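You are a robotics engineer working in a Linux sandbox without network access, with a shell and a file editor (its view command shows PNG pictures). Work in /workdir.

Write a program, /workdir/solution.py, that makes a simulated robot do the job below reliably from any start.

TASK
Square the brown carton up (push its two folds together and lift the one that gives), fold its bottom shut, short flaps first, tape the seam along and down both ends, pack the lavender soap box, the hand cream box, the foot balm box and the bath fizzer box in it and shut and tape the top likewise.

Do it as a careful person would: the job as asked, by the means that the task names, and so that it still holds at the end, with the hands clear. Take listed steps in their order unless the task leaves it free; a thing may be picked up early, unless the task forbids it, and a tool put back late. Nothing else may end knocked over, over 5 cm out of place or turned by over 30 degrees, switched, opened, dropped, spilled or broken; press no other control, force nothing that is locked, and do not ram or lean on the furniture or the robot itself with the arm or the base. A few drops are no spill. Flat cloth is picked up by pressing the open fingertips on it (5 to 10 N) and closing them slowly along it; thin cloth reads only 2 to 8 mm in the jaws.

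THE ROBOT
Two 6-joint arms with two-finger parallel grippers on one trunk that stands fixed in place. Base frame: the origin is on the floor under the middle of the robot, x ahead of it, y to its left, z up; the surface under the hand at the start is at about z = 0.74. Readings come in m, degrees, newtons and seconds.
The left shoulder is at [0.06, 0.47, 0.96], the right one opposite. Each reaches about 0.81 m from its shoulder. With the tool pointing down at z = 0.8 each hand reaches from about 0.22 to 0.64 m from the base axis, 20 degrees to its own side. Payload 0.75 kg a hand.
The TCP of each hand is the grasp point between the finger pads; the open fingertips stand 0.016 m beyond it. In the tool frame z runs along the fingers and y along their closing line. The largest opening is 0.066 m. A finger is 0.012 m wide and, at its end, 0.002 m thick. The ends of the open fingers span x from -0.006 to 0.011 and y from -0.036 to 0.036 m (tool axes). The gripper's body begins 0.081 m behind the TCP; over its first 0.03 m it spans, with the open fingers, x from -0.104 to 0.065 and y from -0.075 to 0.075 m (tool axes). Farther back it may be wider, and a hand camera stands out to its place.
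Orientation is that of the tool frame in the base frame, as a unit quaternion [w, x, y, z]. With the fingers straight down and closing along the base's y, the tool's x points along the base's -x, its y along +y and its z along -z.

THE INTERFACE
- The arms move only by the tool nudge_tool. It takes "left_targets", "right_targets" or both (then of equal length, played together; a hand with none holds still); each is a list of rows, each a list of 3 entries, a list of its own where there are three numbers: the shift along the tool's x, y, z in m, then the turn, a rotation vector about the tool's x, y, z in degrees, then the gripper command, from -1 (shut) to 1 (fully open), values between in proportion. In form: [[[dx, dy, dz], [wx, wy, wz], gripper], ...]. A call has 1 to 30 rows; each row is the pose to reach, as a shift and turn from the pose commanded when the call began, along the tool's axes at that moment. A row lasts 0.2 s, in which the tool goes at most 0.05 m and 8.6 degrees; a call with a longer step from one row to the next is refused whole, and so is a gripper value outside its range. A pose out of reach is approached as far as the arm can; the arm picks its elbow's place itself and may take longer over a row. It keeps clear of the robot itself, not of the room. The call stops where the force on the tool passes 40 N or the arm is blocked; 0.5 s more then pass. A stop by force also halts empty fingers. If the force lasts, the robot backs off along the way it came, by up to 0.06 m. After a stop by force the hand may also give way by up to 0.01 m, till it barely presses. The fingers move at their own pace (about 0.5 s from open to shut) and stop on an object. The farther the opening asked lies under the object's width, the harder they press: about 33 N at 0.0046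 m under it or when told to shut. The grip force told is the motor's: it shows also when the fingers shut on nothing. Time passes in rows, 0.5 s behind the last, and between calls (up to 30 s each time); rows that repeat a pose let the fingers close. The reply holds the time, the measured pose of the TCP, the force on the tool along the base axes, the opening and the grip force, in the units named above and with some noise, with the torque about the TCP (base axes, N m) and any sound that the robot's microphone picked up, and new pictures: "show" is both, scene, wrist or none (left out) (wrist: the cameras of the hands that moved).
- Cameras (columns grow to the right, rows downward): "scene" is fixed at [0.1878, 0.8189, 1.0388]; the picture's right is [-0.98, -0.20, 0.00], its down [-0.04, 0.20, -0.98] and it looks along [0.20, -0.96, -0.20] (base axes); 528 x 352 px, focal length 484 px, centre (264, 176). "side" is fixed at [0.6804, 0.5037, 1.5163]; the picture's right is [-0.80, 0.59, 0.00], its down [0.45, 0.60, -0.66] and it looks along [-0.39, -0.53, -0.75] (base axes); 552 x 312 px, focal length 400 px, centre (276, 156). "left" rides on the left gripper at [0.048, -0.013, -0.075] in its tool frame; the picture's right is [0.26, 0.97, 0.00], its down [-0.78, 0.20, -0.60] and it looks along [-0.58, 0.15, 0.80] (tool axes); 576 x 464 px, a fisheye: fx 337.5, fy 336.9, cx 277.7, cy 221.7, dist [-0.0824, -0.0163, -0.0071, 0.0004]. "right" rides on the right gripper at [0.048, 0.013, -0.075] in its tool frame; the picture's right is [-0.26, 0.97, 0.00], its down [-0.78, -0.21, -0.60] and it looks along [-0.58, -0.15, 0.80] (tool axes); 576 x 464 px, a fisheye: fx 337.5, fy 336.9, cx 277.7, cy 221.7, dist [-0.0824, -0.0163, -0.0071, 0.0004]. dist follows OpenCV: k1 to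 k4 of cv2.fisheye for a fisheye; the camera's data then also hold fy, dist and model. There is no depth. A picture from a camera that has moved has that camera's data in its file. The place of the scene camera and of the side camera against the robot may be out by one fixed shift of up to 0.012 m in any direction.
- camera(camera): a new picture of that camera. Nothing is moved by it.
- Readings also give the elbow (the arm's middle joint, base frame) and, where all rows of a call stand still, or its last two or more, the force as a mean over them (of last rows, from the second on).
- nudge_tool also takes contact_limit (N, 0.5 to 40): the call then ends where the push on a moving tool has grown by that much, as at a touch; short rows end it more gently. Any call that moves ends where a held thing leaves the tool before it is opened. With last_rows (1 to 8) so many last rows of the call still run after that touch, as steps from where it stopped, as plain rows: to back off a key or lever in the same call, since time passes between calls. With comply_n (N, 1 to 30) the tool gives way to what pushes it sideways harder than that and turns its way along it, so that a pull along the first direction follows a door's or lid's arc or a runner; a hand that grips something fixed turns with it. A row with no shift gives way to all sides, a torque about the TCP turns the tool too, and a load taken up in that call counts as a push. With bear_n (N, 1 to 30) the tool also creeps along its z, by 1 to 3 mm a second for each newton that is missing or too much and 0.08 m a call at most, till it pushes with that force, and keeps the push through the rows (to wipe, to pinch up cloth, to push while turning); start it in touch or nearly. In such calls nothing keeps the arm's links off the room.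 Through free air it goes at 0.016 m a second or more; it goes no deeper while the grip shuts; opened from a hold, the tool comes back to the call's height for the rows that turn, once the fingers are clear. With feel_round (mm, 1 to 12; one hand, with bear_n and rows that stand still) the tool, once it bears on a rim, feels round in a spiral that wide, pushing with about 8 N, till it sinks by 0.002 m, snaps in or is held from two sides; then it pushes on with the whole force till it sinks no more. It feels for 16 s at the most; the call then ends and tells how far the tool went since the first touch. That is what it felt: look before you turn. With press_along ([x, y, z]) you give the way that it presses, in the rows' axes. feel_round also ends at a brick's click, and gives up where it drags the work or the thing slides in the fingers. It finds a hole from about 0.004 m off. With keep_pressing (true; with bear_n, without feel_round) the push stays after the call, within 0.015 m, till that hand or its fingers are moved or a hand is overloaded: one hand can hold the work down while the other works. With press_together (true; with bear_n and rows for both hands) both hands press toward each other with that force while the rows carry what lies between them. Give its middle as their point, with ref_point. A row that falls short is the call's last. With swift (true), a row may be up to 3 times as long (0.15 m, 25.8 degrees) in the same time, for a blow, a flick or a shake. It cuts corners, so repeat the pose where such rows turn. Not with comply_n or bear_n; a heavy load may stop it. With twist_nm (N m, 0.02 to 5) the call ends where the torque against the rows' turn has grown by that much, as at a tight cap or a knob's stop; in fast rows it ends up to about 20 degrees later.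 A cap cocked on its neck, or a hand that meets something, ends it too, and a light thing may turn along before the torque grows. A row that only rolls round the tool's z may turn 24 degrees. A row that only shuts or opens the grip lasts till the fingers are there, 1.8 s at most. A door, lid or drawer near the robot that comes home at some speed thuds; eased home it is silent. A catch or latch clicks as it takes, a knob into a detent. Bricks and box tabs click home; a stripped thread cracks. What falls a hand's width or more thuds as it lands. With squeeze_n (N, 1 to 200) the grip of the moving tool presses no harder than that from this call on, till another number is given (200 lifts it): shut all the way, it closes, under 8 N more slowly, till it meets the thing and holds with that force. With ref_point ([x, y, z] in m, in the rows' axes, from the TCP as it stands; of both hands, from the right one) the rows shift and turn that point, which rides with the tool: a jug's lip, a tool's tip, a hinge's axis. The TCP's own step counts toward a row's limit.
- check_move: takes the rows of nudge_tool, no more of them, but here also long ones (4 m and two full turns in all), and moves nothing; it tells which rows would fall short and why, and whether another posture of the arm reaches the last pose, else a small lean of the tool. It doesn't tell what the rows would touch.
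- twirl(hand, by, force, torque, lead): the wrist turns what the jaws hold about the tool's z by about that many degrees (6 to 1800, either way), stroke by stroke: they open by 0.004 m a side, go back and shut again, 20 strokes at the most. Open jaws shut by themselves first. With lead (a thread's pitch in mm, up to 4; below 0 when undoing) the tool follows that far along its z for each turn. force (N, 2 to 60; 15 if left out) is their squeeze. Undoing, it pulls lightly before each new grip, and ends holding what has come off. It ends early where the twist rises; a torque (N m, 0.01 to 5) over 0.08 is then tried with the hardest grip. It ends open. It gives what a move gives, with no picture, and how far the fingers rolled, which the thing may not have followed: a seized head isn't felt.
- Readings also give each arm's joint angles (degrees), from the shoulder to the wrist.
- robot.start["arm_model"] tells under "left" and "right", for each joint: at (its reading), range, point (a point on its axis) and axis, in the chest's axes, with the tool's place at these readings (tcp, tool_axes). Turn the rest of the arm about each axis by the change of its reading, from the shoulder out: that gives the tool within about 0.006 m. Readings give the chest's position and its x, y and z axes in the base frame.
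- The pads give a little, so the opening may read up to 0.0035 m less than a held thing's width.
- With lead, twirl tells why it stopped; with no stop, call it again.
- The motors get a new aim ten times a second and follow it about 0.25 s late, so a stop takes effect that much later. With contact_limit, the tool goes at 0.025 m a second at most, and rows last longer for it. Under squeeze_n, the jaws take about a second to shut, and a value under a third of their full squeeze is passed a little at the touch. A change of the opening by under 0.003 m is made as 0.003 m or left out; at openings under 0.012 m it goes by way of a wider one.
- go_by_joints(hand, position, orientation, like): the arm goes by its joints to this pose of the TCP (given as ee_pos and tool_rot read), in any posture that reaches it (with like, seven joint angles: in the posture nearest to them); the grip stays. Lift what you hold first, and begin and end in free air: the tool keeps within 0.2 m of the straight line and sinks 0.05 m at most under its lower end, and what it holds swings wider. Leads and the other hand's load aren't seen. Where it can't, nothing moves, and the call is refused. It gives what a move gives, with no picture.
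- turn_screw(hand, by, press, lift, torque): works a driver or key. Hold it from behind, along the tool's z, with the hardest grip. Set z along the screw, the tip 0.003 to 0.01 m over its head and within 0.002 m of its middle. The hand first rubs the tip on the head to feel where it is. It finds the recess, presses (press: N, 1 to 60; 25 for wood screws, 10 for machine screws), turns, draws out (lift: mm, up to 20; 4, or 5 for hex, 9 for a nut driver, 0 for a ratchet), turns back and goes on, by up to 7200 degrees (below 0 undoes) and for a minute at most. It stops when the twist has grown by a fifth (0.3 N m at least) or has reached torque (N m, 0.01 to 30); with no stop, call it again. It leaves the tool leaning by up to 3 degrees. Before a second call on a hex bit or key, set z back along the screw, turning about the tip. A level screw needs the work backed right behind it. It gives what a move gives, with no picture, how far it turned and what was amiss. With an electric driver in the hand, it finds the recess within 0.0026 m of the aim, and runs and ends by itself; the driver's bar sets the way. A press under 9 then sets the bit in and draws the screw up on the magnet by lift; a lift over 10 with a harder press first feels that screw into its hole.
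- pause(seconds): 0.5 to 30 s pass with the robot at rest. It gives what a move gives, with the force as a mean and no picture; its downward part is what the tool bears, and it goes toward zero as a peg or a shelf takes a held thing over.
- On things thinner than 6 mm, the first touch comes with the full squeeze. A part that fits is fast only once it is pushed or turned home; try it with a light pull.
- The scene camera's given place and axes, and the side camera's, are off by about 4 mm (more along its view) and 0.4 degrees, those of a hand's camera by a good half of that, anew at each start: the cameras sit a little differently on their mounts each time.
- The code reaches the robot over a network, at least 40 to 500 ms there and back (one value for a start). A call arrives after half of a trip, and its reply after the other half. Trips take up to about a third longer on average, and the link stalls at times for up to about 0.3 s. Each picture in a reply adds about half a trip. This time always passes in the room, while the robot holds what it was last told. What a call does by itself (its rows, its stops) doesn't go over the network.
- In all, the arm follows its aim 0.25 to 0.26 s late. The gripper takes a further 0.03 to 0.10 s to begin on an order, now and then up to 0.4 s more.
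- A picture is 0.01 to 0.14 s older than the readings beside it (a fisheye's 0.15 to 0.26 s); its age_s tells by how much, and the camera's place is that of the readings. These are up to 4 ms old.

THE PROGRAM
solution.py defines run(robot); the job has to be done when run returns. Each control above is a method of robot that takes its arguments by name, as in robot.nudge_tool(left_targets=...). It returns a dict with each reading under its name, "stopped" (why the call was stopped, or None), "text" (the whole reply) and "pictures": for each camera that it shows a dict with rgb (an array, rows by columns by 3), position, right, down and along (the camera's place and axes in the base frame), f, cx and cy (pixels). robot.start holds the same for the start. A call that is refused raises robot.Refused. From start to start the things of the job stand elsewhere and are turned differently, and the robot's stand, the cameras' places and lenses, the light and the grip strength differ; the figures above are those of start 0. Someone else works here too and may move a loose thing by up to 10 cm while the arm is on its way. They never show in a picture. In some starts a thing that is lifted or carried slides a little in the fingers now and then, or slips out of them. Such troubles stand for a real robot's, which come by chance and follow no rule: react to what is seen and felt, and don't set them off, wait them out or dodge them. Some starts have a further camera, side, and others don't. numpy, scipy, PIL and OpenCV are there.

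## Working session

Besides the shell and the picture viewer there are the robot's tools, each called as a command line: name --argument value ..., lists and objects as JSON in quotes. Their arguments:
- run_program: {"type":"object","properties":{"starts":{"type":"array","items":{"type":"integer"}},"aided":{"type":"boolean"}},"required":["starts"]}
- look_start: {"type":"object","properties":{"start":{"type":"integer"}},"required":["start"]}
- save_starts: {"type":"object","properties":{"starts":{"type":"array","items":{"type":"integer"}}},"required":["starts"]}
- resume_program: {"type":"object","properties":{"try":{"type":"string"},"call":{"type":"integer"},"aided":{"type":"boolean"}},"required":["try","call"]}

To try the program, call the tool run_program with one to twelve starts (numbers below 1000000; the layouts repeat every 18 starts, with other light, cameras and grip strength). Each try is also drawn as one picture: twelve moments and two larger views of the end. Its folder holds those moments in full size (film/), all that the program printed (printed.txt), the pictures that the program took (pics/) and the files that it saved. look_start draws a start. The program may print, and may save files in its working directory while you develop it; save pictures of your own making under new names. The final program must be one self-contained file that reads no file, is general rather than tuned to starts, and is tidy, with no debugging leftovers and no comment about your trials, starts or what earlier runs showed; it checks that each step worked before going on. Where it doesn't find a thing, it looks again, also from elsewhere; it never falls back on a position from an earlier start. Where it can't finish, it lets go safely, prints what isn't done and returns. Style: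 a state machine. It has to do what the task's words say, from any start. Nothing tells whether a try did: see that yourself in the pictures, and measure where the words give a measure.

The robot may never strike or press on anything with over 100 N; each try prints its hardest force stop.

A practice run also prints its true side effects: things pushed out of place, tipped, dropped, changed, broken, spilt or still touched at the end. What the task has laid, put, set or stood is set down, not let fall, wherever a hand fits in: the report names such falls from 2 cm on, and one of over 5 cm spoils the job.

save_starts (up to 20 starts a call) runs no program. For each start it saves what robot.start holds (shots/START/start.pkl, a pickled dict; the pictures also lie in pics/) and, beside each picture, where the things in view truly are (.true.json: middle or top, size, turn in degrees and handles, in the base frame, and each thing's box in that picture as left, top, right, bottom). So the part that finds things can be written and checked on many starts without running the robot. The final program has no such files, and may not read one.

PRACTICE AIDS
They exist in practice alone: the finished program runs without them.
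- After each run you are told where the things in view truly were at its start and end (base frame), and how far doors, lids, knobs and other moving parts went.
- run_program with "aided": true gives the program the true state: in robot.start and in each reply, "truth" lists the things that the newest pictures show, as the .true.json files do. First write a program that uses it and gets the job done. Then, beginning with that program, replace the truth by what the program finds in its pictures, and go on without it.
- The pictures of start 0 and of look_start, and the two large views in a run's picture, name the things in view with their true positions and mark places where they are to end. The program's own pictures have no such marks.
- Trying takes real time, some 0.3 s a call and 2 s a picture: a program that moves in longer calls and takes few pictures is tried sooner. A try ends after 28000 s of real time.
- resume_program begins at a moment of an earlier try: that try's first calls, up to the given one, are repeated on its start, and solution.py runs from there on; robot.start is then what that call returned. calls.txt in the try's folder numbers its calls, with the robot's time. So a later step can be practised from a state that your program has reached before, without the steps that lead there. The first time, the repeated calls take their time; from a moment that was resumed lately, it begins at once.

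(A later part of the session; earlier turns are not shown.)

```bash
cd /workdir; cat src/25_space.py src/30_camera.py src/40_flat.py src/45_table.py
```

```text
# --------------------------------------------------------------- free space

def block_points(low, high, spacing=0.025):
    """Points on the faces of a block."""
    axes = [np.linspace(a, b, 2 + int((b - a) / spacing)) for a, b in zip(low, high)]
    points = np.stack(np.meshgrid(*axes), -1).reshape(-1, 3)
    return points[np.any((points == low) | (points == high), axis=1)]


def corners_of(low, high):
    return np.array(list(product(*zip(low, high))), float)


class Block:
    """An obstacle: a block between two corners in a frame."""

    def __init__(self, frame, low, high):
        self.to_local, self.low, self.high = frame.inv(), np.array(low, float), np.array(high, float)

    def distance(self, points):
        local = self.to_local @ points
        beyond = np.maximum(self.low - local, local - self.high)
        return (np.linalg.norm(np.maximum(beyond, 0), axis=-1) + np.minimum(beyond.max(-1), 0)).min()


TABLE_TOP = Block(Pose(), (-1, -2, 0), (2, 2, TABLE))
STAND = Block(Pose(), (-0.4, -0.62, 0), (0.165, 0.62, 0.83))
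HAND_BODY = np.vstack([block_points(*corners) for corners in (
    ((-0.017, -0.075, -0.1), (0.026, 0.075, -0.072)), ((0.03, -0.022, -0.085), (0.065, 0.022, -0.065)),
    ((-0.104, -0.03, -0.125), (-0.05, 0.03, -0.083)), ((-0.035, -0.035, -0.2), (0.035, 0.035, -0.1)))])


def hand_points(opening):
    """Points on a hand with its fingers this far apart, in the tool frame."""
    finger = [(x, side * (opening / 2 + y), z)
              for t in np.linspace(0, 1, 4) for x in (-0.002 - 0.023 * t, 0.010 + 0.022 * t)
              for y in (0, 0.002 + 0.022 * t) for z in [0.016 - 0.066 * t] for side in (-1, 1)]
    return np.vstack([finger, HAND_BODY])


def limb_points(arm, q):
    """Points on the middle line of the upper arm and the forearm."""
    elbow, wrist, _ = links(arm.hand, q)
    t = np.linspace(0, 1, 8)[:, None]
    return np.vstack([SHOULDER[arm.hand] + t[3:] * (elbow - SHOULDER[arm.hand]), elbow + t * (wrist - elbow)])


class Space:
    """What one arm, with what it carries, has to keep clear of."""

    def __init__(self, arm, blocks, points, other=None):
        self.arm, self.blocks, self.points = arm, blocks, points
        self.other = other and (cKDTree(other.target @ np.vstack([hand_points(other.opening), other.load])),
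                                cKDTree(limb_points(other, other.q)))

    def room(self, q):
        """The least distance to anything at these joint angles."""
        if joint_margin(q) < 6:
            return -1.0
        hand, limbs = self.arm.place(q) @ self.points, limb_points(self.arm, q)
        gaps = [min(block.distance(hand), block.distance(limbs) - 0.035) for block in self.blocks]
        gaps.append(np.hypot(*(hand[hand[:, 2] < 1.05] - SHOULDER[self.arm.hand])[:, :2].T).min(initial=1) - 0.09)
        gaps.append(np.linalg.norm(hand[::4, None] - limbs[None, :4], axis=-1).min() - 0.05)
        if self.other:
            for tree, thick in zip(self.other, (0.015, 0.05)):
                gaps += [tree.query(hand)[0].min() - thick, tree.query(limbs)[0].min() - thick - 0.035]
        return min(gaps)

    def passable(self, a, b, margins):
        """Whether the way by the joints from a to b keeps margins that may be less near its two ends."""
        count = 2 + int(np.abs(b - a).max() / 3)
        for t in sorted(np.linspace(0, 1, count), key=lambda t: abs(t - 0.5)):
            steps = np.array([t, 1 - t]) * (count - 1)
            if self.room(a + t * (b - a)) < min(0.025, *(np.array(margins) + 0.002 * steps)):
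                return False
        return True

    def route(self, goal):
        """Postures that lead to the goal, or None."""
        arm, start = self.arm, self.arm.q
        first, last = self.room(start) - 0.003, self.room(goal) - 0.003

        def raised(q, height):
            return arm.solve(arm.place(q).shifted(0, 0, height), q)

        rng = np.random.default_rng(0)
        ways = [[]] + [[raised(start, a), raised(goal, b)] for a in (0, 0.05, 0.12, 0.2) for b in (0, 0.05, 0.12, 0.2)]
        ways += [[raised(start, rng.choice([0, 0.06])), (start + goal) / 2 + rng.normal(0, 22, 6) - (0, 20, 0, 0, 0, 0),
                  raised(goal, rng.choice([0, 0.06]))] for _ in range(150)]
        for way in ways:
            if any(q is None for q in way):
                continue
            stops = [start] + [q for q in way if min(np.abs(q - start).max(), np.abs(q - goal).max()) > 0.5] + [goal]
            margins = [first] + [0.025] * (len(stops) - 2) + [last]
            if all(self.room(q) > 0.025 for q in stops[1:-1]) and all(
                    self.passable(*stops[i:i + 2], margins[i:i + 2]) for i in range(len(stops) - 1)):
                return stops[1:]
        return None


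def comfort(track):
    """How well postures keep off the joints' stops, a stretched elbow and a straight wrist: under 0 is too near."""
    if any(q is None for q in track) or np.abs(np.diff(track, axis=0)).max(initial=0) > 70:
        return -1.0
    return min(min((joint_margin(q) - 6) / 6, (q[2] - 22) / 16, (abs(q[4]) - 12) / 4) for q in track)


def best_track(arm, poses):
    """The joint angles through a row of poses in the better of the wrist's two postures; None if neither will do."""
    q, tracks = arm.solve(poses[0]), []
    if q is None:
        return None
    for near in sorted((q, np.r_[q[:3], wrap(q[3] + 180), -q[4], wrap(q[5] + 180)]), key=lambda q: abs(q[3])):
        track = []
        for pose in poses:
            near = arm.solve(pose, near)
            if near is None:
                return None
            track.append(near)
        if comfort(track) >= 0:
            tracks.append(track)
    return max(tracks, key=lambda track: min(comfort(track), 1) - np.abs(track)[:, 3].max() / 90, default=None)


def easiest(options, ease):
    """The first option with an ease of 1 or more, else the one with the most; None if none is over 0."""
    best, most = None, 0
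    for option in options:
        value = ease(option)
        if value >= 1:
            return option
        if value > most:
            best, most = option, value
    return best


def slide_way(start, goal, room):
    """Places through which a thing can be slid from start to goal with room all round; None if there are none."""
    rng, least = np.random.default_rng(0), min(0.012, room(start) - 0.004, room(goal) - 0.004)
    for spread in np.linspace(0, 0.07, 150):
        stops = [start, moved(start.toward(goal, rng.uniform(0, 1) ** 2), *rng.normal(0, spread, 2), 0), goal]
        way = [a.toward(b, t) for a, b in zip(stops, stops[1:]) for t in np.linspace(0, 1, 6)[1:]]
        if all(room(place) > least for place in way):
            return way
    return None


# ----------------------------------------------------------------- cameras

MAT_COLOUR = vec(105, 130, 118)
FINGER_CORNERS = np.array([(-0.003, 0, 0.016), (0.009, 0, 0.016), (0.009, 0.003, 0.016), (-0.003, 0.003, 0.016),
                           (-0.024, 0.001, -0.05), (0.032, 0.003, -0.045), (0.032, 0.025, -0.045), (-0.024, 0.025, -0.05),
                           (0.02, 0.025, -0.07), (-0.017, 0.025, -0.075), (-0.017, 0.005, -0.075)])


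def camera_pose(picture):
    axes = np.array([picture["right"], picture["down"], picture["along"]]).T
    return Pose(picture["position"], Rotation.from_matrix(axes).as_matrix())


def true_camera(hand, joints, mount, errors):
    """A hand camera's place, from the joints as read and the arm's errors."""
    tool = forward(hand, joints + errors[:6]).shifted(errors[6:9])
    return tool @ Pose(mount.p + errors[9:12], from_rotvec(errors[12:15]) @ mount.R)


class View:
    """A picture from a hand's fisheye camera, with the place it was taken from."""

    def __init__(self, picture, arm):
        self.focal, self.centre = vec(picture["f"], picture["fy"]), vec(picture["cx"], picture["cy"])
        self.dist = np.array(picture["dist"], float)
        self.hand, self.joints, self.mount = arm.hand, arm.read_joints(), arm.read_pose().inv() @ camera_pose(picture)
        self.pose = true_camera(arm.hand, self.joints, self.mount, arm.errors)
        self.rgb = np.asarray(picture["rgb"])
        self.clear = self.unobstructed(arm.width)
        self.gains = arm.gains = self.white_balance(arm.gains)

    def bend(self, angle):
        t = np.minimum(angle, 1.25) ** 2
        k = self.dist
        return 1 + t * (k[0] + t * (k[1] + t * (k[2] + t * k[3])))

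    def project(self, points, pose=None):
        q = (pose or self.pose).inv() @ points
        radius = np.hypot(q[..., 0], q[..., 1]) + 1e-12
        angle = np.arctan2(radius, q[..., 2])
        return self.centre + self.focal * q[..., :2] * (angle * self.bend(angle) / radius)[..., None]

    def unobstructed(self, opening):
        """1 where the picture shows the room, 0 on the fingers and outside the lens's circle."""
        mask = np.zeros(self.rgb.shape[:2], np.uint8)
        cv2.circle(mask, tuple(int(v) for v in self.centre), 305, 1, -1)
        for side in (-1, 1):
            corners = (FINGER_CORNERS + (0, opening / 2, 0)) * (1, side, 1)
            hull = cv2.convexHull(self.project(corners, self.mount).astype(np.int32))
            cv2.fillConvexPoly(mask, hull, 0)
            cv2.polylines(mask, [hull], True, 0, 26)
        mask[:2] = mask[-2:] = mask[:, :2] = mask[:, -2:] = 0
        return mask

    def white_balance(self, gains):
        """Gains that give the green table top its usual colour; the given ones where too little of it shows."""
        pixels = cv2.blur(self.rgb, (3, 3))[::3, ::3][self.clear[::3, ::3] > 0].astype(float)
        (r, g, b), total = pixels.T, pixels.sum(1) + 30
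        green = (np.abs((g - r) / total - 0.08) < 0.05) & (np.abs((g - b) / total - 0.02) < 0.05) & (total > 170)
        return MAT_COLOUR / np.median(pixels[green], axis=0) if green.sum() > 1500 else gains

    def colours(self):
        return cv2.GaussianBlur(self.rgb.astype(np.float32), (0, 0), 0.8) * self.gains.astype(np.float32)

    def evidence(self, test):
        """A picture of how well each pixel passes a colour test, from -1 to 1; 0 where the room is hidden."""
        colours = self.colours()
        r, g, b = (colours / (colours.sum(2, keepdims=True) + 30)).transpose(2, 0, 1)
        return np.clip(test(r, g, b), -1, 1).astype(np.float32) * self.clear

    def sample(self, image, points, pose=None):
        """An image's values at a grid of points in the room."""
        pixels = self.project(points, pose).astype(np.float32)
        return cv2.remap(image, pixels[..., 0], pixels[..., 1], cv2.INTER_LINEAR)

    def shows(self, pixels):
        return map_coordinates(self.clear, [pixels[..., 1], pixels[..., 0]], order=0) > 0


def is_mat(r, g, b):
    return np.minimum(g - r - 0.032, 0.16 - (g - r)) / 0.03


def is_not_mat(r, g, b):
    return -is_mat(r, g, b)


def is_card(r, g, b):
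    return np.minimum((2 * r - g - b - 0.05) / 0.13, (g - b - 0.02) / 0.04)


def is_red(r, g, b):
    return np.minimum((r - 2 * g + b - 0.08) / 0.1, (r - b - 0.06) / 0.06)


def is_grey(r, g, b):
    return np.minimum(is_not_mat(r, g, b), np.minimum(0.05 - (r - b), r + g + b - 0.88) / 0.03)


# ---------------------------------------------------------------- outlines

def plan_grid(frame, reach, step, height):
    """Points of a level square grid in a frame; rows follow y, columns x."""
    axis = np.arange(-round(reach / step), round(reach / step) + 1) * step
    x, y = np.meshgrid(axis, axis)
    return frame @ np.stack([x, y, np.full_like(x, height)], -1)


def match_plan(evidence, grid, parts, yaws):
    """Where on the table convex parts, seen from above, best fit evidence laid out on a grid. Returns (place, score)."""
    step = grid[0, 1, 0] - grid[0, 0, 0]
    half = int(np.linalg.norm(np.vstack(parts)[:, :2], axis=1).max() / step) + 6
    best = (None, -np.inf)
    for yaw in yaws:
        inside = np.zeros((2 * half + 1,) * 2, np.uint8)
        for part in parts:
            corners = 8 * (half + (part @ rot_z(yaw).T)[:, :2] / step)
            cv2.fillConvexPoly(inside, cv2.convexHull(np.round(corners).astype(np.int32)), 1, shift=3)
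        band = np.ones((9, 9), np.uint8)
        kernel = 2.0 * inside - 0.5 * cv2.erode(inside, band) - cv2.dilate(inside, band)
        score = cv2.filter2D(evidence, -1, kernel / np.abs(kernel).sum(), borderType=cv2.BORDER_CONSTANT)
        if score.max() > best[1]:
            best = (on_table(*grid[np.unravel_index(score.argmax(), score.shape)][:2], yaw), score.max())
    return best


def find_edges(view, image, pixels, normal, span, least, colours=None):
    """The strongest fall of an image along each normal, within span pixels, and which of them are clear edges.

    With colours given, an edge is put where they change fastest within that fall."""
    steps = np.arange(-span - 2, span + 2.01, 0.5)
    lines = pixels[:, None] + steps[None, :, None] * normal[:, None]
    if len(pixels) == 0:
        return pixels, np.zeros(0, bool)
    values, seen = cv2.remap(image, lines.astype(np.float32), None, cv2.INTER_LINEAR), view.shows(lines)
    reach = 2 if colours is None else 6
    fall = (values[:, 6 - reach:len(steps) - 6 - reach] - values[:, 6 + reach:len(steps) - 6 + reach])
    fall *= seen[:, :-12] & seen[:, 12:]
    sharpness = fall
    if colours is not None:
        tints = cv2.remap(colours, lines.astype(np.float32), None, cv2.INTER_LINEAR)
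        sharpness = np.linalg.norm(tints[:, 4:-8] - tints[:, 8:-4], axis=2) * np.clip(fall / least - 0.5, 0, 1)
    best = (sharpness * (1 - 0.3 * np.abs(steps[6:-6]) / span)).argmax(1)
    inner, rows = np.clip(best, 1, fall.shape[1] - 2), np.arange(len(pixels))
    a, b, c = (sharpness[rows, inner + k] for k in (-1, 0, 1))
    offset = steps[inner + 6] + 0.5 * np.clip(0.5 * (a - c) / np.minimum(a - 2 * b + c, -1e-6), -1, 1)
    return pixels + offset[:, None] * normal, (best == inner) & (fall[rows, inner] > least)


def outline(view, parts):
    """Points on the outline of convex parts in a view, as weights of their corners, with their pixels and normals."""
    corners = np.vstack(parts)
    ahead = unit(corners.mean(0) - view.pose.p)
    across = unit(np.cross(view.pose.R[:, 1], ahead))
    local = (corners - view.pose.p) @ np.array([across, np.cross(ahead, across), ahead]).T
    flat = local[:, :2] / np.maximum(local[:, 2:], 0.005)
    firsts = np.cumsum([0] + [len(part) for part in parts])
    hulls = [a + cv2.convexHull(flat[a:b].astype(np.float32), returnPoints=False).ravel() for a, b in zip(firsts, firsts[1:])]
    sides = [(hull, np.roll(hull, -1), unit((flat[np.roll(hull, -1)] - flat[hull])[:, ::-1] * (1, -1) + 1e-12)) for hull in hulls]
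    ends, shares = [], []
    for i, j, outward in (side for hull in sides for side in zip(*hull)):
        count = int(np.linalg.norm(corners[j] - corners[i]) / 0.006 + 0.7)
        t = (np.arange(count)[:, None] + 0.5) / max(count, 1)
        between = local[i] + t * (local[j] - local[i])
        beside = between[:, :2] / np.maximum(between[:, 2:], 0.005) + 0.008 * outward
        free = np.all([((beside[:, None] - flat[a]) * n).sum(2).max(1) > 0 for a, _, n in sides], axis=0)
        ends += [(i, j)] * free.sum()
        shares += list(t[free])
    first, last = np.eye(len(corners))[np.reshape(ends, (-1, 2)).astype(int).T]
    weights = first + np.reshape(shares, (-1, 1)) * (last - first)
    pixels = view.project(weights @ corners)
    normal = unit(view.project((weights + 0.01 * (last - first)) @ corners) - pixels)[:, ::-1] * (1, -1)
    seen = view.shows(pixels)
    return weights[seen], pixels[seen], normal[seen]


def fit_outline(views, test, model, spread, crisp=True, spans=(22, 14, 9, 5, 4, 3)):
    """Fit model(x), a list of convex parts, to the edges of a colour. x starts at 0 and is expected within `spread`.

    Returns x, the share of the outline in view that lies on an edge, and the number of its points in view."""
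    images, x = [(view.evidence(test), view.colours() if crisp else None) for view in views], np.zeros(len(spread))

    def misfit(x):
        corners = np.vstack(model(x * spread))
        return np.concatenate([((view.project(weights @ corners) - found) * normal).sum(1)
                               for view, weights, found, normal in edges] + [x])

    for span in spans:
        edges, count = [], 0
        for view, (image, colours) in zip(views, images):
            weights, pixels, normal = outline(view, model(x * spread))
            found, used = find_edges(view, image, pixels, normal, span, 0.45, colours)
            edges.append((view, weights[used], found[used], normal[used]))
            count += len(pixels)
        x = least_squares(misfit, x, loss="cauchy", f_scale=span / 4, max_nfev=10).x
    fits = (np.abs(misfit(x)[:-len(x)]) < 2).sum()
    return x * spread, fits / max(count, 1), count


# --------------------------------------------------------- the flat carton
# Its frame lies on the table under the middle of the front wall, which faces down. x runs from the near fold
# (front wall to left wall) to the far fold (right wall to back wall); the bottom flaps lie toward -y.

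LENGTH, WIDTH, FLAP, BOARD = 0.2, 0.14, 0.07, 0.0035
NEAR_FOLD, FAR_FOLD, FLAT_TOP = -0.1, 0.239, 0.0125
FLAT_MIDDLE = vec(0.0695, 0, FLAT_TOP)
FLAT_BLOCK = ((NEAR_FOLD, -0.121, 0), (FAR_FOLD, 0.121, FLAT_TOP))


def flat_edges():
    """Points on the upper layer's edges, their outward normals, and which of them lie on the slots."""
    lines = [((-0.1, -0.042), (-0.1, 0.042), (-1, 0), False), ((0.239, -0.046), (0.239, 0.046), (1, 0), False)]
    for s in (1, -1):
        lines += [((-0.09, s * 0.1175), (0.03, s * 0.1175), (0, s), False),
                  ((0.048, s * 0.121), (0.23, s * 0.121), (0, s), False),
                  ((-0.097, s * 0.056), (-0.097, s * 0.112), (-1, 0), False),
                  ((0.236, s * 0.056), (0.236, s * 0.115), (1, 0), False),
                  ((0.0364, s * 0.056), (0.0364, s * 0.112), (1, 0), True),
                  ((0.0418, s * 0.056), (0.0418, s * 0.115), (-1, 0), True)]
    points, outward, slot = [], [], []
    for a, b, normal, is_slot in lines:
        for x, y in np.linspace(a, b, int(np.hypot(b[0] - a[0], b[1] - a[1]) / 0.006)):
            points.append((x, y, np.interp(x, (-0.1, 0.039), (0.0075, FLAT_TOP))))
            outward.append((*normal, 0))
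            slot.append(is_slot)
    return np.array(points), np.array(outward, float), np.array(slot)


def spot_flat(view, near=(0.4, -0.2), reach=0.42):
    """The flat carton's rough place, in either of its two senses, and how well it shows."""
    grid = plan_grid(on_table(*near[:2], 0), reach, 0.005, FLAT_TOP)
    place, score = match_plan(view.sample(view.evidence(is_card), grid), grid,
                              [corners_of(*FLAT_BLOCK) - FLAT_MIDDLE], range(-180, 0, 3))
    return place @ Pose((-FLAT_MIDDLE[0], 0, 0)), score


def camera_over_flat(view, guess):
    """Fit the camera to the flat carton's edges. Returns its pose in the carton's frame and the edge points that fit."""
    points, outward, slot = flat_edges()
    image, start, x = view.colours()[..., 0], guess.inv() @ view.pose, np.zeros(6)

    def pose(x):
        return Pose(start.p + x[3:], from_rotvec(x[:3]) @ start.R)

    def misfit(x):
        across = ((view.project(points[used], pose(x)) - found[used]) * normal[used]).sum(1)
        return np.r_[across, x[:3] / 6, x[3:] / 0.03]

    for span in (20, 14, 8, 8, 4, 3, 3):
        pixels = view.project(points, pose(x))
        normal = unit(view.project(points + 0.001 * outward @ rot_z(-90), pose(x)) - pixels)[:, ::-1] * (-1, 1)
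        found, used = find_edges(view, image, pixels, normal, span, 12)
        used &= ~slot | (span < 6)
        x = least_squares(misfit, x, loss="soft_l1", f_scale=span / 8, max_nfev=12).x
    fits = np.zeros(len(points), bool)
    fits[used] = np.abs(misfit(x)[:-6]) < 1.2
    return pose(x), fits


def sight_flat(view, near):
    """The camera's pose in the flat carton's frame, or None where the picture doesn't show enough of it."""
    _, outward, slot = flat_edges()
    guess = spot_flat(view, near @ FLAT_MIDDLE, 0.31)[0]
    seen = [camera_over_flat(view, place) for place in (guess, guess @ Pose((2 * FLAT_MIDDLE[0], 0, 0), rot_z(180)))]
    pose, fits = max(seen, key=lambda s: s[1].sum() + 3 * s[1][slot].sum())
    sides = [(fits & ~slot & (outward @ n > 0.5)).sum() for n in ((1, 0, 0), (-1, 0, 0), (0, 1, 0), (0, -1, 0))]
    return pose if fits.sum() > 85 and fits[slot].sum() > 8 and sorted(sides)[1] > 6 else None


# ---------------------------------------------------------------- the tray
# Its frame lies on the table under its middle, x along its length.

TRAY_FLOOR = 0.004
TRAY_BLOCK = ((-0.145, -0.095, 0), (0.145, 0.095, 0.012))
TRAY_SHAPE = np.array([(sx * (x + 0.012 * c), sy * (y + 0.012 * s), z)
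                       for x, y, z in ((0.133, 0.083, 0.0105), (0.126, 0.076, 0))
                       for c, s in map(cos_sin, (0, 45, 90)) for sx in (-1, 1) for sy in (-1, 1)])


def spot_tray(view, near=(0.42, 0.2), reach=0.4):
    """The tray's rough place and how well it shows."""
    grid = plan_grid(on_table(*near[:2], 0), reach, 0.005, 0.008)
    return match_plan(view.sample(view.evidence(is_grey), grid), grid, [TRAY_SHAPE], range(0, 180, 3))


def sight_tray(view, near):
    """The camera's pose in the tray's frame, or None where the picture doesn't show enough of it."""
    guess = spot_tray(view, near.p, 0.28)[0]
    guess = guess @ Pose(R=rot_z(180 * (abs(wrap(guess.yaw - near.yaw)) > 90)))

    def place(x):
        return guess @ Pose(x[:3], from_rotvec(x[3:]))

    x, share, count = fit_outline([view], is_not_mat, lambda x: [place(x) @ TRAY_SHAPE],
                                  vec(0.03, 0.03, 0.03, 6, 6, 6), crisp=False)
    return place(x).inv() @ view.pose if share > 0.62 and share * count > 85 else None


# --------------------------------------------------------------- the table

CLUTTER_HEIGHT = 0.28


class Table:
    """What the pictures show of the table: its outline, and the line behind which other things stand on it."""

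    def __init__(self, views, footprints):
        xs, self.ys = np.arange(0.1, 0.9, 0.005), np.arange(-0.95, 0.8, 0.005)
        x, y = np.meshgrid(xs, self.ys)
        grid, votes, looks = np.stack([x, y, np.full_like(x, TABLE)], -1), 0, 0
        for view in views:
            steep = unit(view.pose.p - grid)[..., 2] > 0.45
            votes = votes + steep * (view.sample(view.evidence(is_mat), grid) > 0.6)
            looks = looks + steep * view.sample(view.clear, grid).astype(int)
        free = cv2.morphologyEx((votes > looks // 8).astype(np.uint8), cv2.MORPH_OPEN, np.ones((3, 3)))
        _, labels, sizes, _ = cv2.connectedComponentsWithStats(free)
        free &= sizes[labels, cv2.CC_STAT_AREA] > 300
        if not free.any():
            raise Trouble("the table does not show in the pictures")
        self.outline = cv2.convexHull(grid[free > 0][:, :2].astype(np.float32))
        for corners in footprints:
            hull = cv2.convexHull(np.round((corners[:, :2] - grid[0, 0, :2]) / 0.005).astype(np.int32))
            cv2.fillConvexPoly(free, hull, 1)
            cv2.polylines(free, [hull], True, 1, 4)
        low, high = self.outline[:, 0].min(0), self.outline[:, 0].max(0)
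        taken = (free == 0) & (x > low[0] + 0.15) & (y > low[1]) & (y < high[1]) & (looks > 1)
        taken = cv2.morphologyEx(taken.astype(np.uint8), cv2.MORPH_OPEN, np.ones((13, 13)))
        far = np.where(taken.any(1), xs[taken.argmax(1)], xs[-1])
        self.far = (far + 2 * np.abs(self.ys[:, None] - self.ys)).min(1)

    def depth(self, points):
        """How far the outermost of these points lies within the table's edges."""
        return min(cv2.pointPolygonTest(self.outline, (float(x), float(y)), True) for x, y, _ in points)

    def distance(self, points):
        """The least distance to the things at the back, which are taken to lean away like the leaflet."""
        x, y, z = (points - (0, 0, TABLE)).T
        return np.maximum(0.89 * (np.interp(y, self.ys, self.far) + 0.5 * z - x), z - CLUTTER_HEIGHT).min()
```

```bash
cd /workdir; cat src/50_views.py src/60_carton.py src/61_touches.py
```

```text
# ------------------------------------------------------------- calibration
# An arm's 15 errors: six joint offsets, a shift of its base, and a shift and a turn of its camera on the hand.

ERROR_SPREAD = vec(0.6, 0.6, 0.6, 4, 4, 4, 0.015, 0.015, 0.015, 0.003, 0.003, 0.003, 0.3, 0.3, 0.3)
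USUAL_POSTURE = {"left": vec(-50, 25, 85, 0, 70, -50), "right": vec(35, 20, 95, 0, 65, 35)}

# One look at a thing of known shape: the camera's pose in the thing's frame, and a name for the place it lay in.
Sighting = namedtuple("Sighting", "hand joints mount camera place")


def viewing_postures(space, points, distances, count, share=0.62):
    """Postures, drawn at random, from which a hand's camera sees at least a share of these points."""
    arm, lens, found = space.arm, space.arm.lens, []
    rng, middle = np.random.default_rng(0), (points.min(0) + points.max(0)) / 2
    for _ in range(9000):
        R = aim(rng.uniform(-180, 180), rng.uniform(0, 80), rng.uniform(-180, 180))
        sight = R @ lens.mount.R @ unit(vec(rng.uniform(-0.1, 0.1), rng.uniform(-0.3, 0.05), 1))
        pose = placed(lens.mount.p, R, middle - sight * rng.uniform(*distances))
        q = arm.solve(pose) if sight[2] < -0.6 else None
        if q is None or q[2] < 35 or not 20 < q[4] < 112 or abs(q[3]) > 85:
            continue
        if lens.shows(lens.project(points, pose @ lens.mount)).mean() >= share and space.room(q) > 0.03:
            found.append(q)
            if len(found) == count:
                break
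    return found


def telling_tour(space, postures, count):
    """Those of the postures that tell most about the arm's errors, in an order that can be travelled."""
    arm = space.arm

    def slopes(q):
        exact = true_camera(arm.hand, q, arm.lens.mount, np.zeros(15))
        off = [true_camera(arm.hand, q, arm.lens.mount, e) @ exact.inv() for e in 0.01 * np.diag(ERROR_SPREAD)]
        middle = exact @ vec(0, 0, 0.27)
        return 100 * np.array([np.r_[(o @ middle - middle) / 0.0008, to_rotvec(o.R) / 0.2] for o in off])

    gains = [s @ s.T for s in map(slopes, postures)]
    known, last, tour = np.eye(15), arm.q, []
    for _ in range(count):
        worth = [np.linalg.slogdet(known + g)[1] - np.abs(q - last).max() / 300 for g, q in zip(gains, postures)]
        best = next((i for i in np.argsort(worth)[::-1] if space.passable(last, postures[i], (0, 0))), None)
        if best is None:
            break
        known, last = known + gains.pop(best), postures.pop(best)
        tour.append(last)
    return tour


def fit_errors(sightings):
    """Both arms' errors by hand, the places by name, and each sighting's misfit."""
    first = {s.place: true_camera(*s[:3], np.zeros(15)) @ s.camera.inv() for s in sightings}
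    aims = [s.camera @ vec(0, 0, 0.27) for s in sightings]

    def unpack(x):
        errors = {hand: x[15 * i:15 * i + 15] * ERROR_SPREAD for i, hand in enumerate(HANDS)}
        return errors, {name: on_table(*x[30 + 3 * i:33 + 3 * i] * (0.01, 0.01, 1)) for i, name in enumerate(first)}

    def misfit(x):
        (errors, places), rows = unpack(x), []
        for s, point in zip(sightings, aims):
            off = places[s.place].inv() @ true_camera(*s[:3], errors[s.hand]) @ s.camera.inv()
            rows += [(off @ point - point) / 0.0008, to_rotvec(off.R) / 0.2]
        for hand, q in USUAL_POSTURE.items():
            rows.append((forward(hand, q + errors[hand][:6]).p + errors[hand][6:9] - forward(hand, q).p) / 0.005)
        return np.concatenate(rows + [x[:30]])

    x = np.r_[np.zeros(30), np.ravel([(*100 * place.p[:2], place.yaw) for place in first.values()])]
    for loss in ("linear", "soft_l1"):
        x = least_squares(misfit, x, loss=loss, f_scale=2.0, max_nfev=8).x
    return *unpack(x), np.linalg.norm(misfit(x)[:6 * len(sightings)].reshape(-1, 6), axis=1)


def explain(sightings):
    """Fit the errors; where they don't fit, allow for a thing having been moved between two sightings.

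    Returns the sightings, with a new name for such a thing's earlier place, and the fit."""
    best = sightings, fit_errors(sightings)
    if best[1][2].max() > 12:
        seen = [best[1][1][s.place].inv() @ true_camera(*s[:3], best[1][0][s.hand]) @ s.camera.inv() for s in sightings]
        jumps = [(a.place == b.place) * np.dot(p.gap(q), (1, 0.002))
                 for a, b, p, q in zip(sightings, sightings[1:], seen, seen[1:])]
        for cut in np.argsort(jumps)[::-1][:3]:
            name = sightings[cut].place
            other = [s._replace(place=f"{name} before {cut}") if i <= cut and s.place == name else s
                     for i, s in enumerate(sightings)]
            fit = fit_errors(other)
            if np.minimum(fit[2], 20).sum() < 0.75 * np.minimum(best[1][2], 20).sum():
                best = other, fit
    return best


# ------------------------------------------------------ the squared carton
# Its frame, the rim, lies in the middle of the opening that is worked on: z points out of it, x along the length.
# Flaps 0 and 2 are the long ones, at +y and -y; 1 and 3 the short ones, at -x and +x. Their angles grow inward.

BODY, FLOOR = vec(0.1035, 0.0735, 0.101), -0.0955
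ON_FLAPS, ON_BOTTOM = 0.1715, 0.1045  # from the rim to the carton's other end
LYING = Pose((0, -BODY[2] / 2, BODY[1]), rot_x(90))  # the bottom's rim in the frame of the flat carton


class Carton:
    def __init__(self, rim, depth, angles=(0, 0, 0, 0), skew=0.0):
        self.rim, self.depth, self.angles, self.skew = rim, depth, np.array(angles, float), skew

    def at(self, rim):
        return Carton(rim, self.depth, self.angles)

    def facing(self, yaw):
        """The same carton, its frame turned half round if that is nearer to a yaw."""
        if abs(wrap(self.rim.yaw - yaw)) <= 90:
            return self
        return Carton(self.rim @ Pose(R=rot_z(180)), self.depth, np.roll(self.angles, 2))

    def hinge(self, k):
        """A flap's frame in the rim's: x along its hinge, z toward its edge, y out of its outer face."""
        return Pose(R=rot_z(90 * k)) @ Pose((0, LENGTH / 2, -BOARD) if k % 2 else (0, WIDTH / 2, 0), rot_x(self.angles[k]))

    def pieces(self):
        """The body and the flaps, each as a frame in the rim's and two corners."""
        flaps = [(self.hinge(k), (-half, 0, 0), (half, BOARD, FLAP)) for k, half in enumerate((0.097, 0.067) * 2)]
        return [(Pose(), (-BODY[0], -BODY[1], -self.depth), (BODY[0], BODY[1], 0))] + flaps

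    def parts(self):
        c, s = cos_sin(self.skew)
        shear, side = np.array([[1, s, 0], [0, c, 0], [0, 0, 1]]), vec(0, BODY[1], 0)
        return [self.rim @ ((frame @ corners_of(low, high) + side) @ shear.T - side) for frame, low, high in self.pieces()]

    def points(self):
        return self.rim @ np.vstack([frame @ block_points(low, high, 0.04) for frame, low, high in self.pieces()])

    def blocks(self):
        return [Block(self.rim @ frame, low, high) for frame, low, high in self.pieces()]

    def fit(self, views, skew=3.0):
        """The carton near this one that best fits the views, the share of its outline that does, and that outline's length."""
        def varied(x):
            return Carton(moved(self.rim, *x[:3]), self.depth, self.angles + x[4:], self.skew + x[3])

        x, share, count = fit_outline(views, is_card, lambda x: varied(x).parts(), vec(0.015, 0.015, 6, skew, 10, 10, 10, 10))
        return varied(x), share, count

    def search(self, views, skew=3.0):
        """Like fit, for a carton that may stand anywhere near by."""
        middle = self.rim @ vec(0, 0, -self.depth / 2)
        grid = plan_grid(on_table(*middle[:2], 0), 0.36, 0.006, middle[2] - TABLE)
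        evidence = np.mean([view.sample(view.evidence(is_card), grid) for view in views], axis=0)
        place = match_plan(evidence, grid, [self.parts()[0] - middle], range(-90, 90, 6))[0]
        rim = place @ Pose(-middle * (1, 1, 0) - (0, 0, TABLE)) @ self.rim
        tries = [Carton(moved(rim, x, y, yaw), self.depth, self.angles, self.skew).fit(views, skew)
                 for x, y, yaw in ((0, 0, 0), (0.025, 0, 0), (0, 0.025, 0), (0, -0.025, 0), (0, 0, 25), (0, 0, -25))]
        return max(tries, key=lambda fit: fit[1])

    def squared(self):
        """This carton with its frame in the middle again and its slight skew left out."""
        return self.at(self.rim @ Pose((BODY[1] * cos_sin(self.skew)[1], 0, 0)))

    def pinch(self, k, lean, roll):
        """The tool pose, in the rim's frame, that takes a flap by its edge."""
        return self.hinge(k) @ Pose((0, BOARD / 2, FLAP - 0.011), aim(0, lean, roll))


def standing(place, depth):
    """The rim of a carton that stands at a place on the table."""
    return Pose((*place.p[:2], TABLE + depth), rot_z(place.yaw))


def tumbled(carton, axle, R, lift):
    """The rim of a carton that is turned about a point of its own, which stays over its place, just off the table."""
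    rim = placed(axle, R, carton.rim @ axle)
    return rim.shifted(0, 0, TABLE + lift - np.vstack(carton.at(rim).parts())[:, 2].min())


# ------------------------------------------------------------ the touches
# Each function gives the touch of one hand in one piece of work, for some stage of that work. A plan is a list of
# (hand, points of the hand, poses): the poses that the work takes a hand through, for finding a place to do it in.

BACK_CORNER, FRONT_CORNER = vec(-0.002, 0, 0.016), vec(0.010, 0, 0.016)
SIDE = {"left": -1, "right": 1}


def both(touch, frame, *stages):
    return [[touch(frame, hand, *stage) for stage in stages] for hand in HANDS]


def plan_for(openings, paths):
    return [(hand, hand_points(opening), path) for hand, opening, path in zip(HANDS, openings, paths)]


def foremost(R, direction):
    """The corner of a fingertip that meets a surface first."""
    return max((BACK_CORNER, FRONT_CORNER), key=lambda corner: (R @ corner) @ direction)


def dragging(way, point, R, force):
    """A shut hand comes down on a point of a thing, presses on it and takes it along a way."""
    spots = [place @ point for place in way]
    pulls = [vec(0, 0, -force) + 0.35 * force * unit(b - a + 1e-9) for a, b in zip(spots, spots[1:])]
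    R = R @ rot_y(5)
    return ([Touch(Pose(), FINGERTIP, R, spots[0] + (0, 0, 0.065)), Touch(Pose(), FINGERTIP, R, spots[0] + (0, 0, 0.008)),
             Touch(Pose(), FINGERTIP, R, spots[0], (0, 0, -force))]
            + [Touch(Pose(), FINGERTIP, R, spot, pull) for spot, pull in zip(spots[1:], pulls)])


# Squaring, in the flat carton's frame. `near` is where the left hand has found the near fold.

def backstop(flat, x, z, push=0, press=0):
    """The left fingertips behind the near fold."""
    return Touch(flat, (0.004, 0.002, 0.016), aim(0, 41, -90), (x, 0, z), (push, 0, -press))


def poke(flat, x, z, push=0, press=0):
    """The right fingertips against the far fold."""
    return Touch(flat, BACK_CORNER, aim(180, 36), (x, 0, z), (-push, 0, -press))


def far_fold(near, angle):
    """The far fold's x and z when the end walls stand at an angle."""
    return vec(near + LENGTH, BOARD) + WIDTH * np.array(cos_sin(angle))


def lift_fold(flat, near, angle, force):
    at = far_fold(near, angle)
    return poke(flat, *at, *force * unit(at - (near, BOARD)))


UPPER_FINGER = vec(0.004, 0.034, 0.016)


def straddle(flat, near, angle, push=0, press=0, back=0.0, up=0.0):
    """The right hand astride the far fold, one finger on top of the carton."""
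    x, z = far_fold(near, angle) + (back - np.interp(angle, (68, 90), (0.071, 0.058)), BOARD + up)
    return Touch(flat, UPPER_FINGER, aim(180, 22, 90), (x, 0, z), (-push, 0, -press))


def squaring_plan(flat):
    left = [backstop(flat, x, z) for x, z in ((-0.112, 0.03), (-0.112, 0.003), (-0.085, 0.003), (-0.16, 0.09))]
    right = [poke(flat, 0.25, 0.03), poke(flat, 0.25, 0.007)] + [lift_fold(flat, -0.09, a, 0) for a in (30, 60, 90, 35)]
    return plan_for((SHUT, OPEN), (left, right + [straddle(flat, -0.09, a) for a in (40, 70, 94, 115, 136)][:0])) + [
        ("right", hand_points(OPEN), [straddle(flat, -0.09, a) for a in (40, 70, 94, 115, 136)])]


def standing_up(carton, lean, roll):
    """The right hand takes the upper bottom flap of the lying carton and swings it up."""
    hold, axle = carton.pinch(0, lean, roll), vec(0, 0, -BODY[2] / 2)
    rims = [tumbled(carton, axle, carton.rim.R @ rot_x(-a), 0.015) for a in range(10, 91, 10)]
    rims = [carton.rim] + rims + [rims[-1].shifted(0, 0, -0.017)]
    return [carton.rim @ hold @ Pose((0, 0, -0.04))] + [rim @ hold for rim in rims], rims[-1]


# The flaps, in the rim's frame, which has its x toward the robot and so its y toward the robot's right.

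def crease(rim, hand, angle, radius, opening, off=0.0, force=0):
    """One finger pushes a short flap in; the other stays outside the wall, so that shutting them creases it."""
    end, (c, s) = -SIDE[hand], cos_sin(angle)
    R = aim(90 + 90 * end, np.interp(angle, (0, 90), (14, 5)), 90) @ rot_y(-10)
    normal = vec(end * c, 0, s)
    at = vec(end * (LENGTH / 2 - radius * s), -0.018 * np.sign(R[1, 0]), radius * c - BOARD) + (0.0045 + off) * normal
    return Touch(rim, (0, -end * np.sign(R[0, 1]) * opening / 2, 0.016), R, at, -force * normal)


def fold(rim, hand, angle, radius, off=0.0, force=0):
    """The fingertips push a long flap over from its outer side."""
    side, (c, s) = SIDE[hand], cos_sin(angle)
    R, normal = aim(90 if side < 0 else -55, np.interp(angle, (-80, -20), (60, 42))), vec(0, side * c, s)
    if side > 0:
        radius = min(radius, np.interp(angle, (45, 90), (0.1, 0.035)))
    at = vec(0.069 if side < 0 else 0.035, side * (WIDTH / 2 - radius * s), radius * c) + (BOARD + off) * normal
    return Touch(rim, foremost(R, -normal), R, at - (0.016 * (side < 0) * (angle < 80), 0, 0), -force * normal)


def hold_seam(rim, twist, tip, force):
    """The open left hand turns about one fingertip till the other stands on the second long flap."""
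    R, finger = rot_z(twist) @ rot_y(-tip) @ aim(90, 42), FRONT_CORNER + (0, 0.034, 0)
    touch = Touch(rim, finger, R, (0.035, -0.027, BOARD), (0, 0, -force))
    touch.point = finger if tip else FRONT_CORNER
    return touch


def hold_down(rim, height, force=0):
    """The left hand on the carton's edge, beside the way of the tape gun."""
    return Touch(rim, FRONT_CORNER, aim(90, 48), (0, -0.06, BOARD + height), (0, 0, -force))


def closing_plan(rim, spread):
    short = both(crease, rim, (0, 0.055, 0.054, 0.015), (90, 0.04, 0.054), (150, 0.035, 0.02))
    first = -85 if spread else -5
    left, right = both(fold, rim, (first, 0.1, 0.015), (first, 0.055, 0.015), (0, 0.055), (90, 0.043))
    left += [hold_seam(rim, 42, 0, 0), hold_seam(rim, 42, 0, 0).shifted(0, 0, 0.07), hold_down(rim, 0)]
    return plan_for((0.054, 0.054), short) + plan_for((OPEN, SHUT), (left, right))


def spread(rim, hand, angle, radius=0.05, off=0.0, force=0):
    """The fingertips push a long flap outward from its inner side."""
    side, (c, s) = SIDE[hand], cos_sin(angle)
    normal = vec(0, side * c, -s)
    corner = BACK_CORNER + (0.012 * np.clip((angle - 90) / 30, 0, 1), 0, 0)
    at = vec(0, side * (WIDTH / 2 + radius * s), radius * c) - (0.001 + off) * normal
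    return Touch(rim, corner, aim(-90 * side, 15, 180), at, force * normal)


def spreading_plan(rim):
    return plan_for((OPEN, OPEN), both(spread, rim, (0, 0.105, 0.012), (0,), (90,), (150,)))


FLIP_AXLE = vec(0, 0, -0.0425)


def flipped(carton, angle, lift):
    return tumbled(carton, FLIP_AXLE, carton.rim.R @ rot_y(-angle), lift)


def flip(carton, hand, angle, lift, gap=0.0, force=0):
    """The carton is squeezed between the hands; it turns on the left fingertip as the right hand rolls."""
    side, rim = SIDE[hand], flipped(carton, angle, lift)
    if hand == "left":
        rim, R = placed(FLIP_AXLE, carton.rim.R, rim @ FLIP_AXLE), aim(90, 55)
    else:
        R = np.array([[0.0, -1, 0], [0, 0, -1], [1, 0, 0]]) @ rot_y(np.interp(angle, (60, 180), (5, 35)))
    return Touch(rim, BACK_CORNER, R, FLIP_AXLE + (0, side * (BODY[1] + gap), 0), (0, -side * force, 0))


def flipping_plan(carton):
    return plan_for((SHUT, OPEN), both(flip, carton, (0, 0, 0.03), *[(a, 0.02) for a in range(0, 181, 45)], (180, 0, 0.04)))
```

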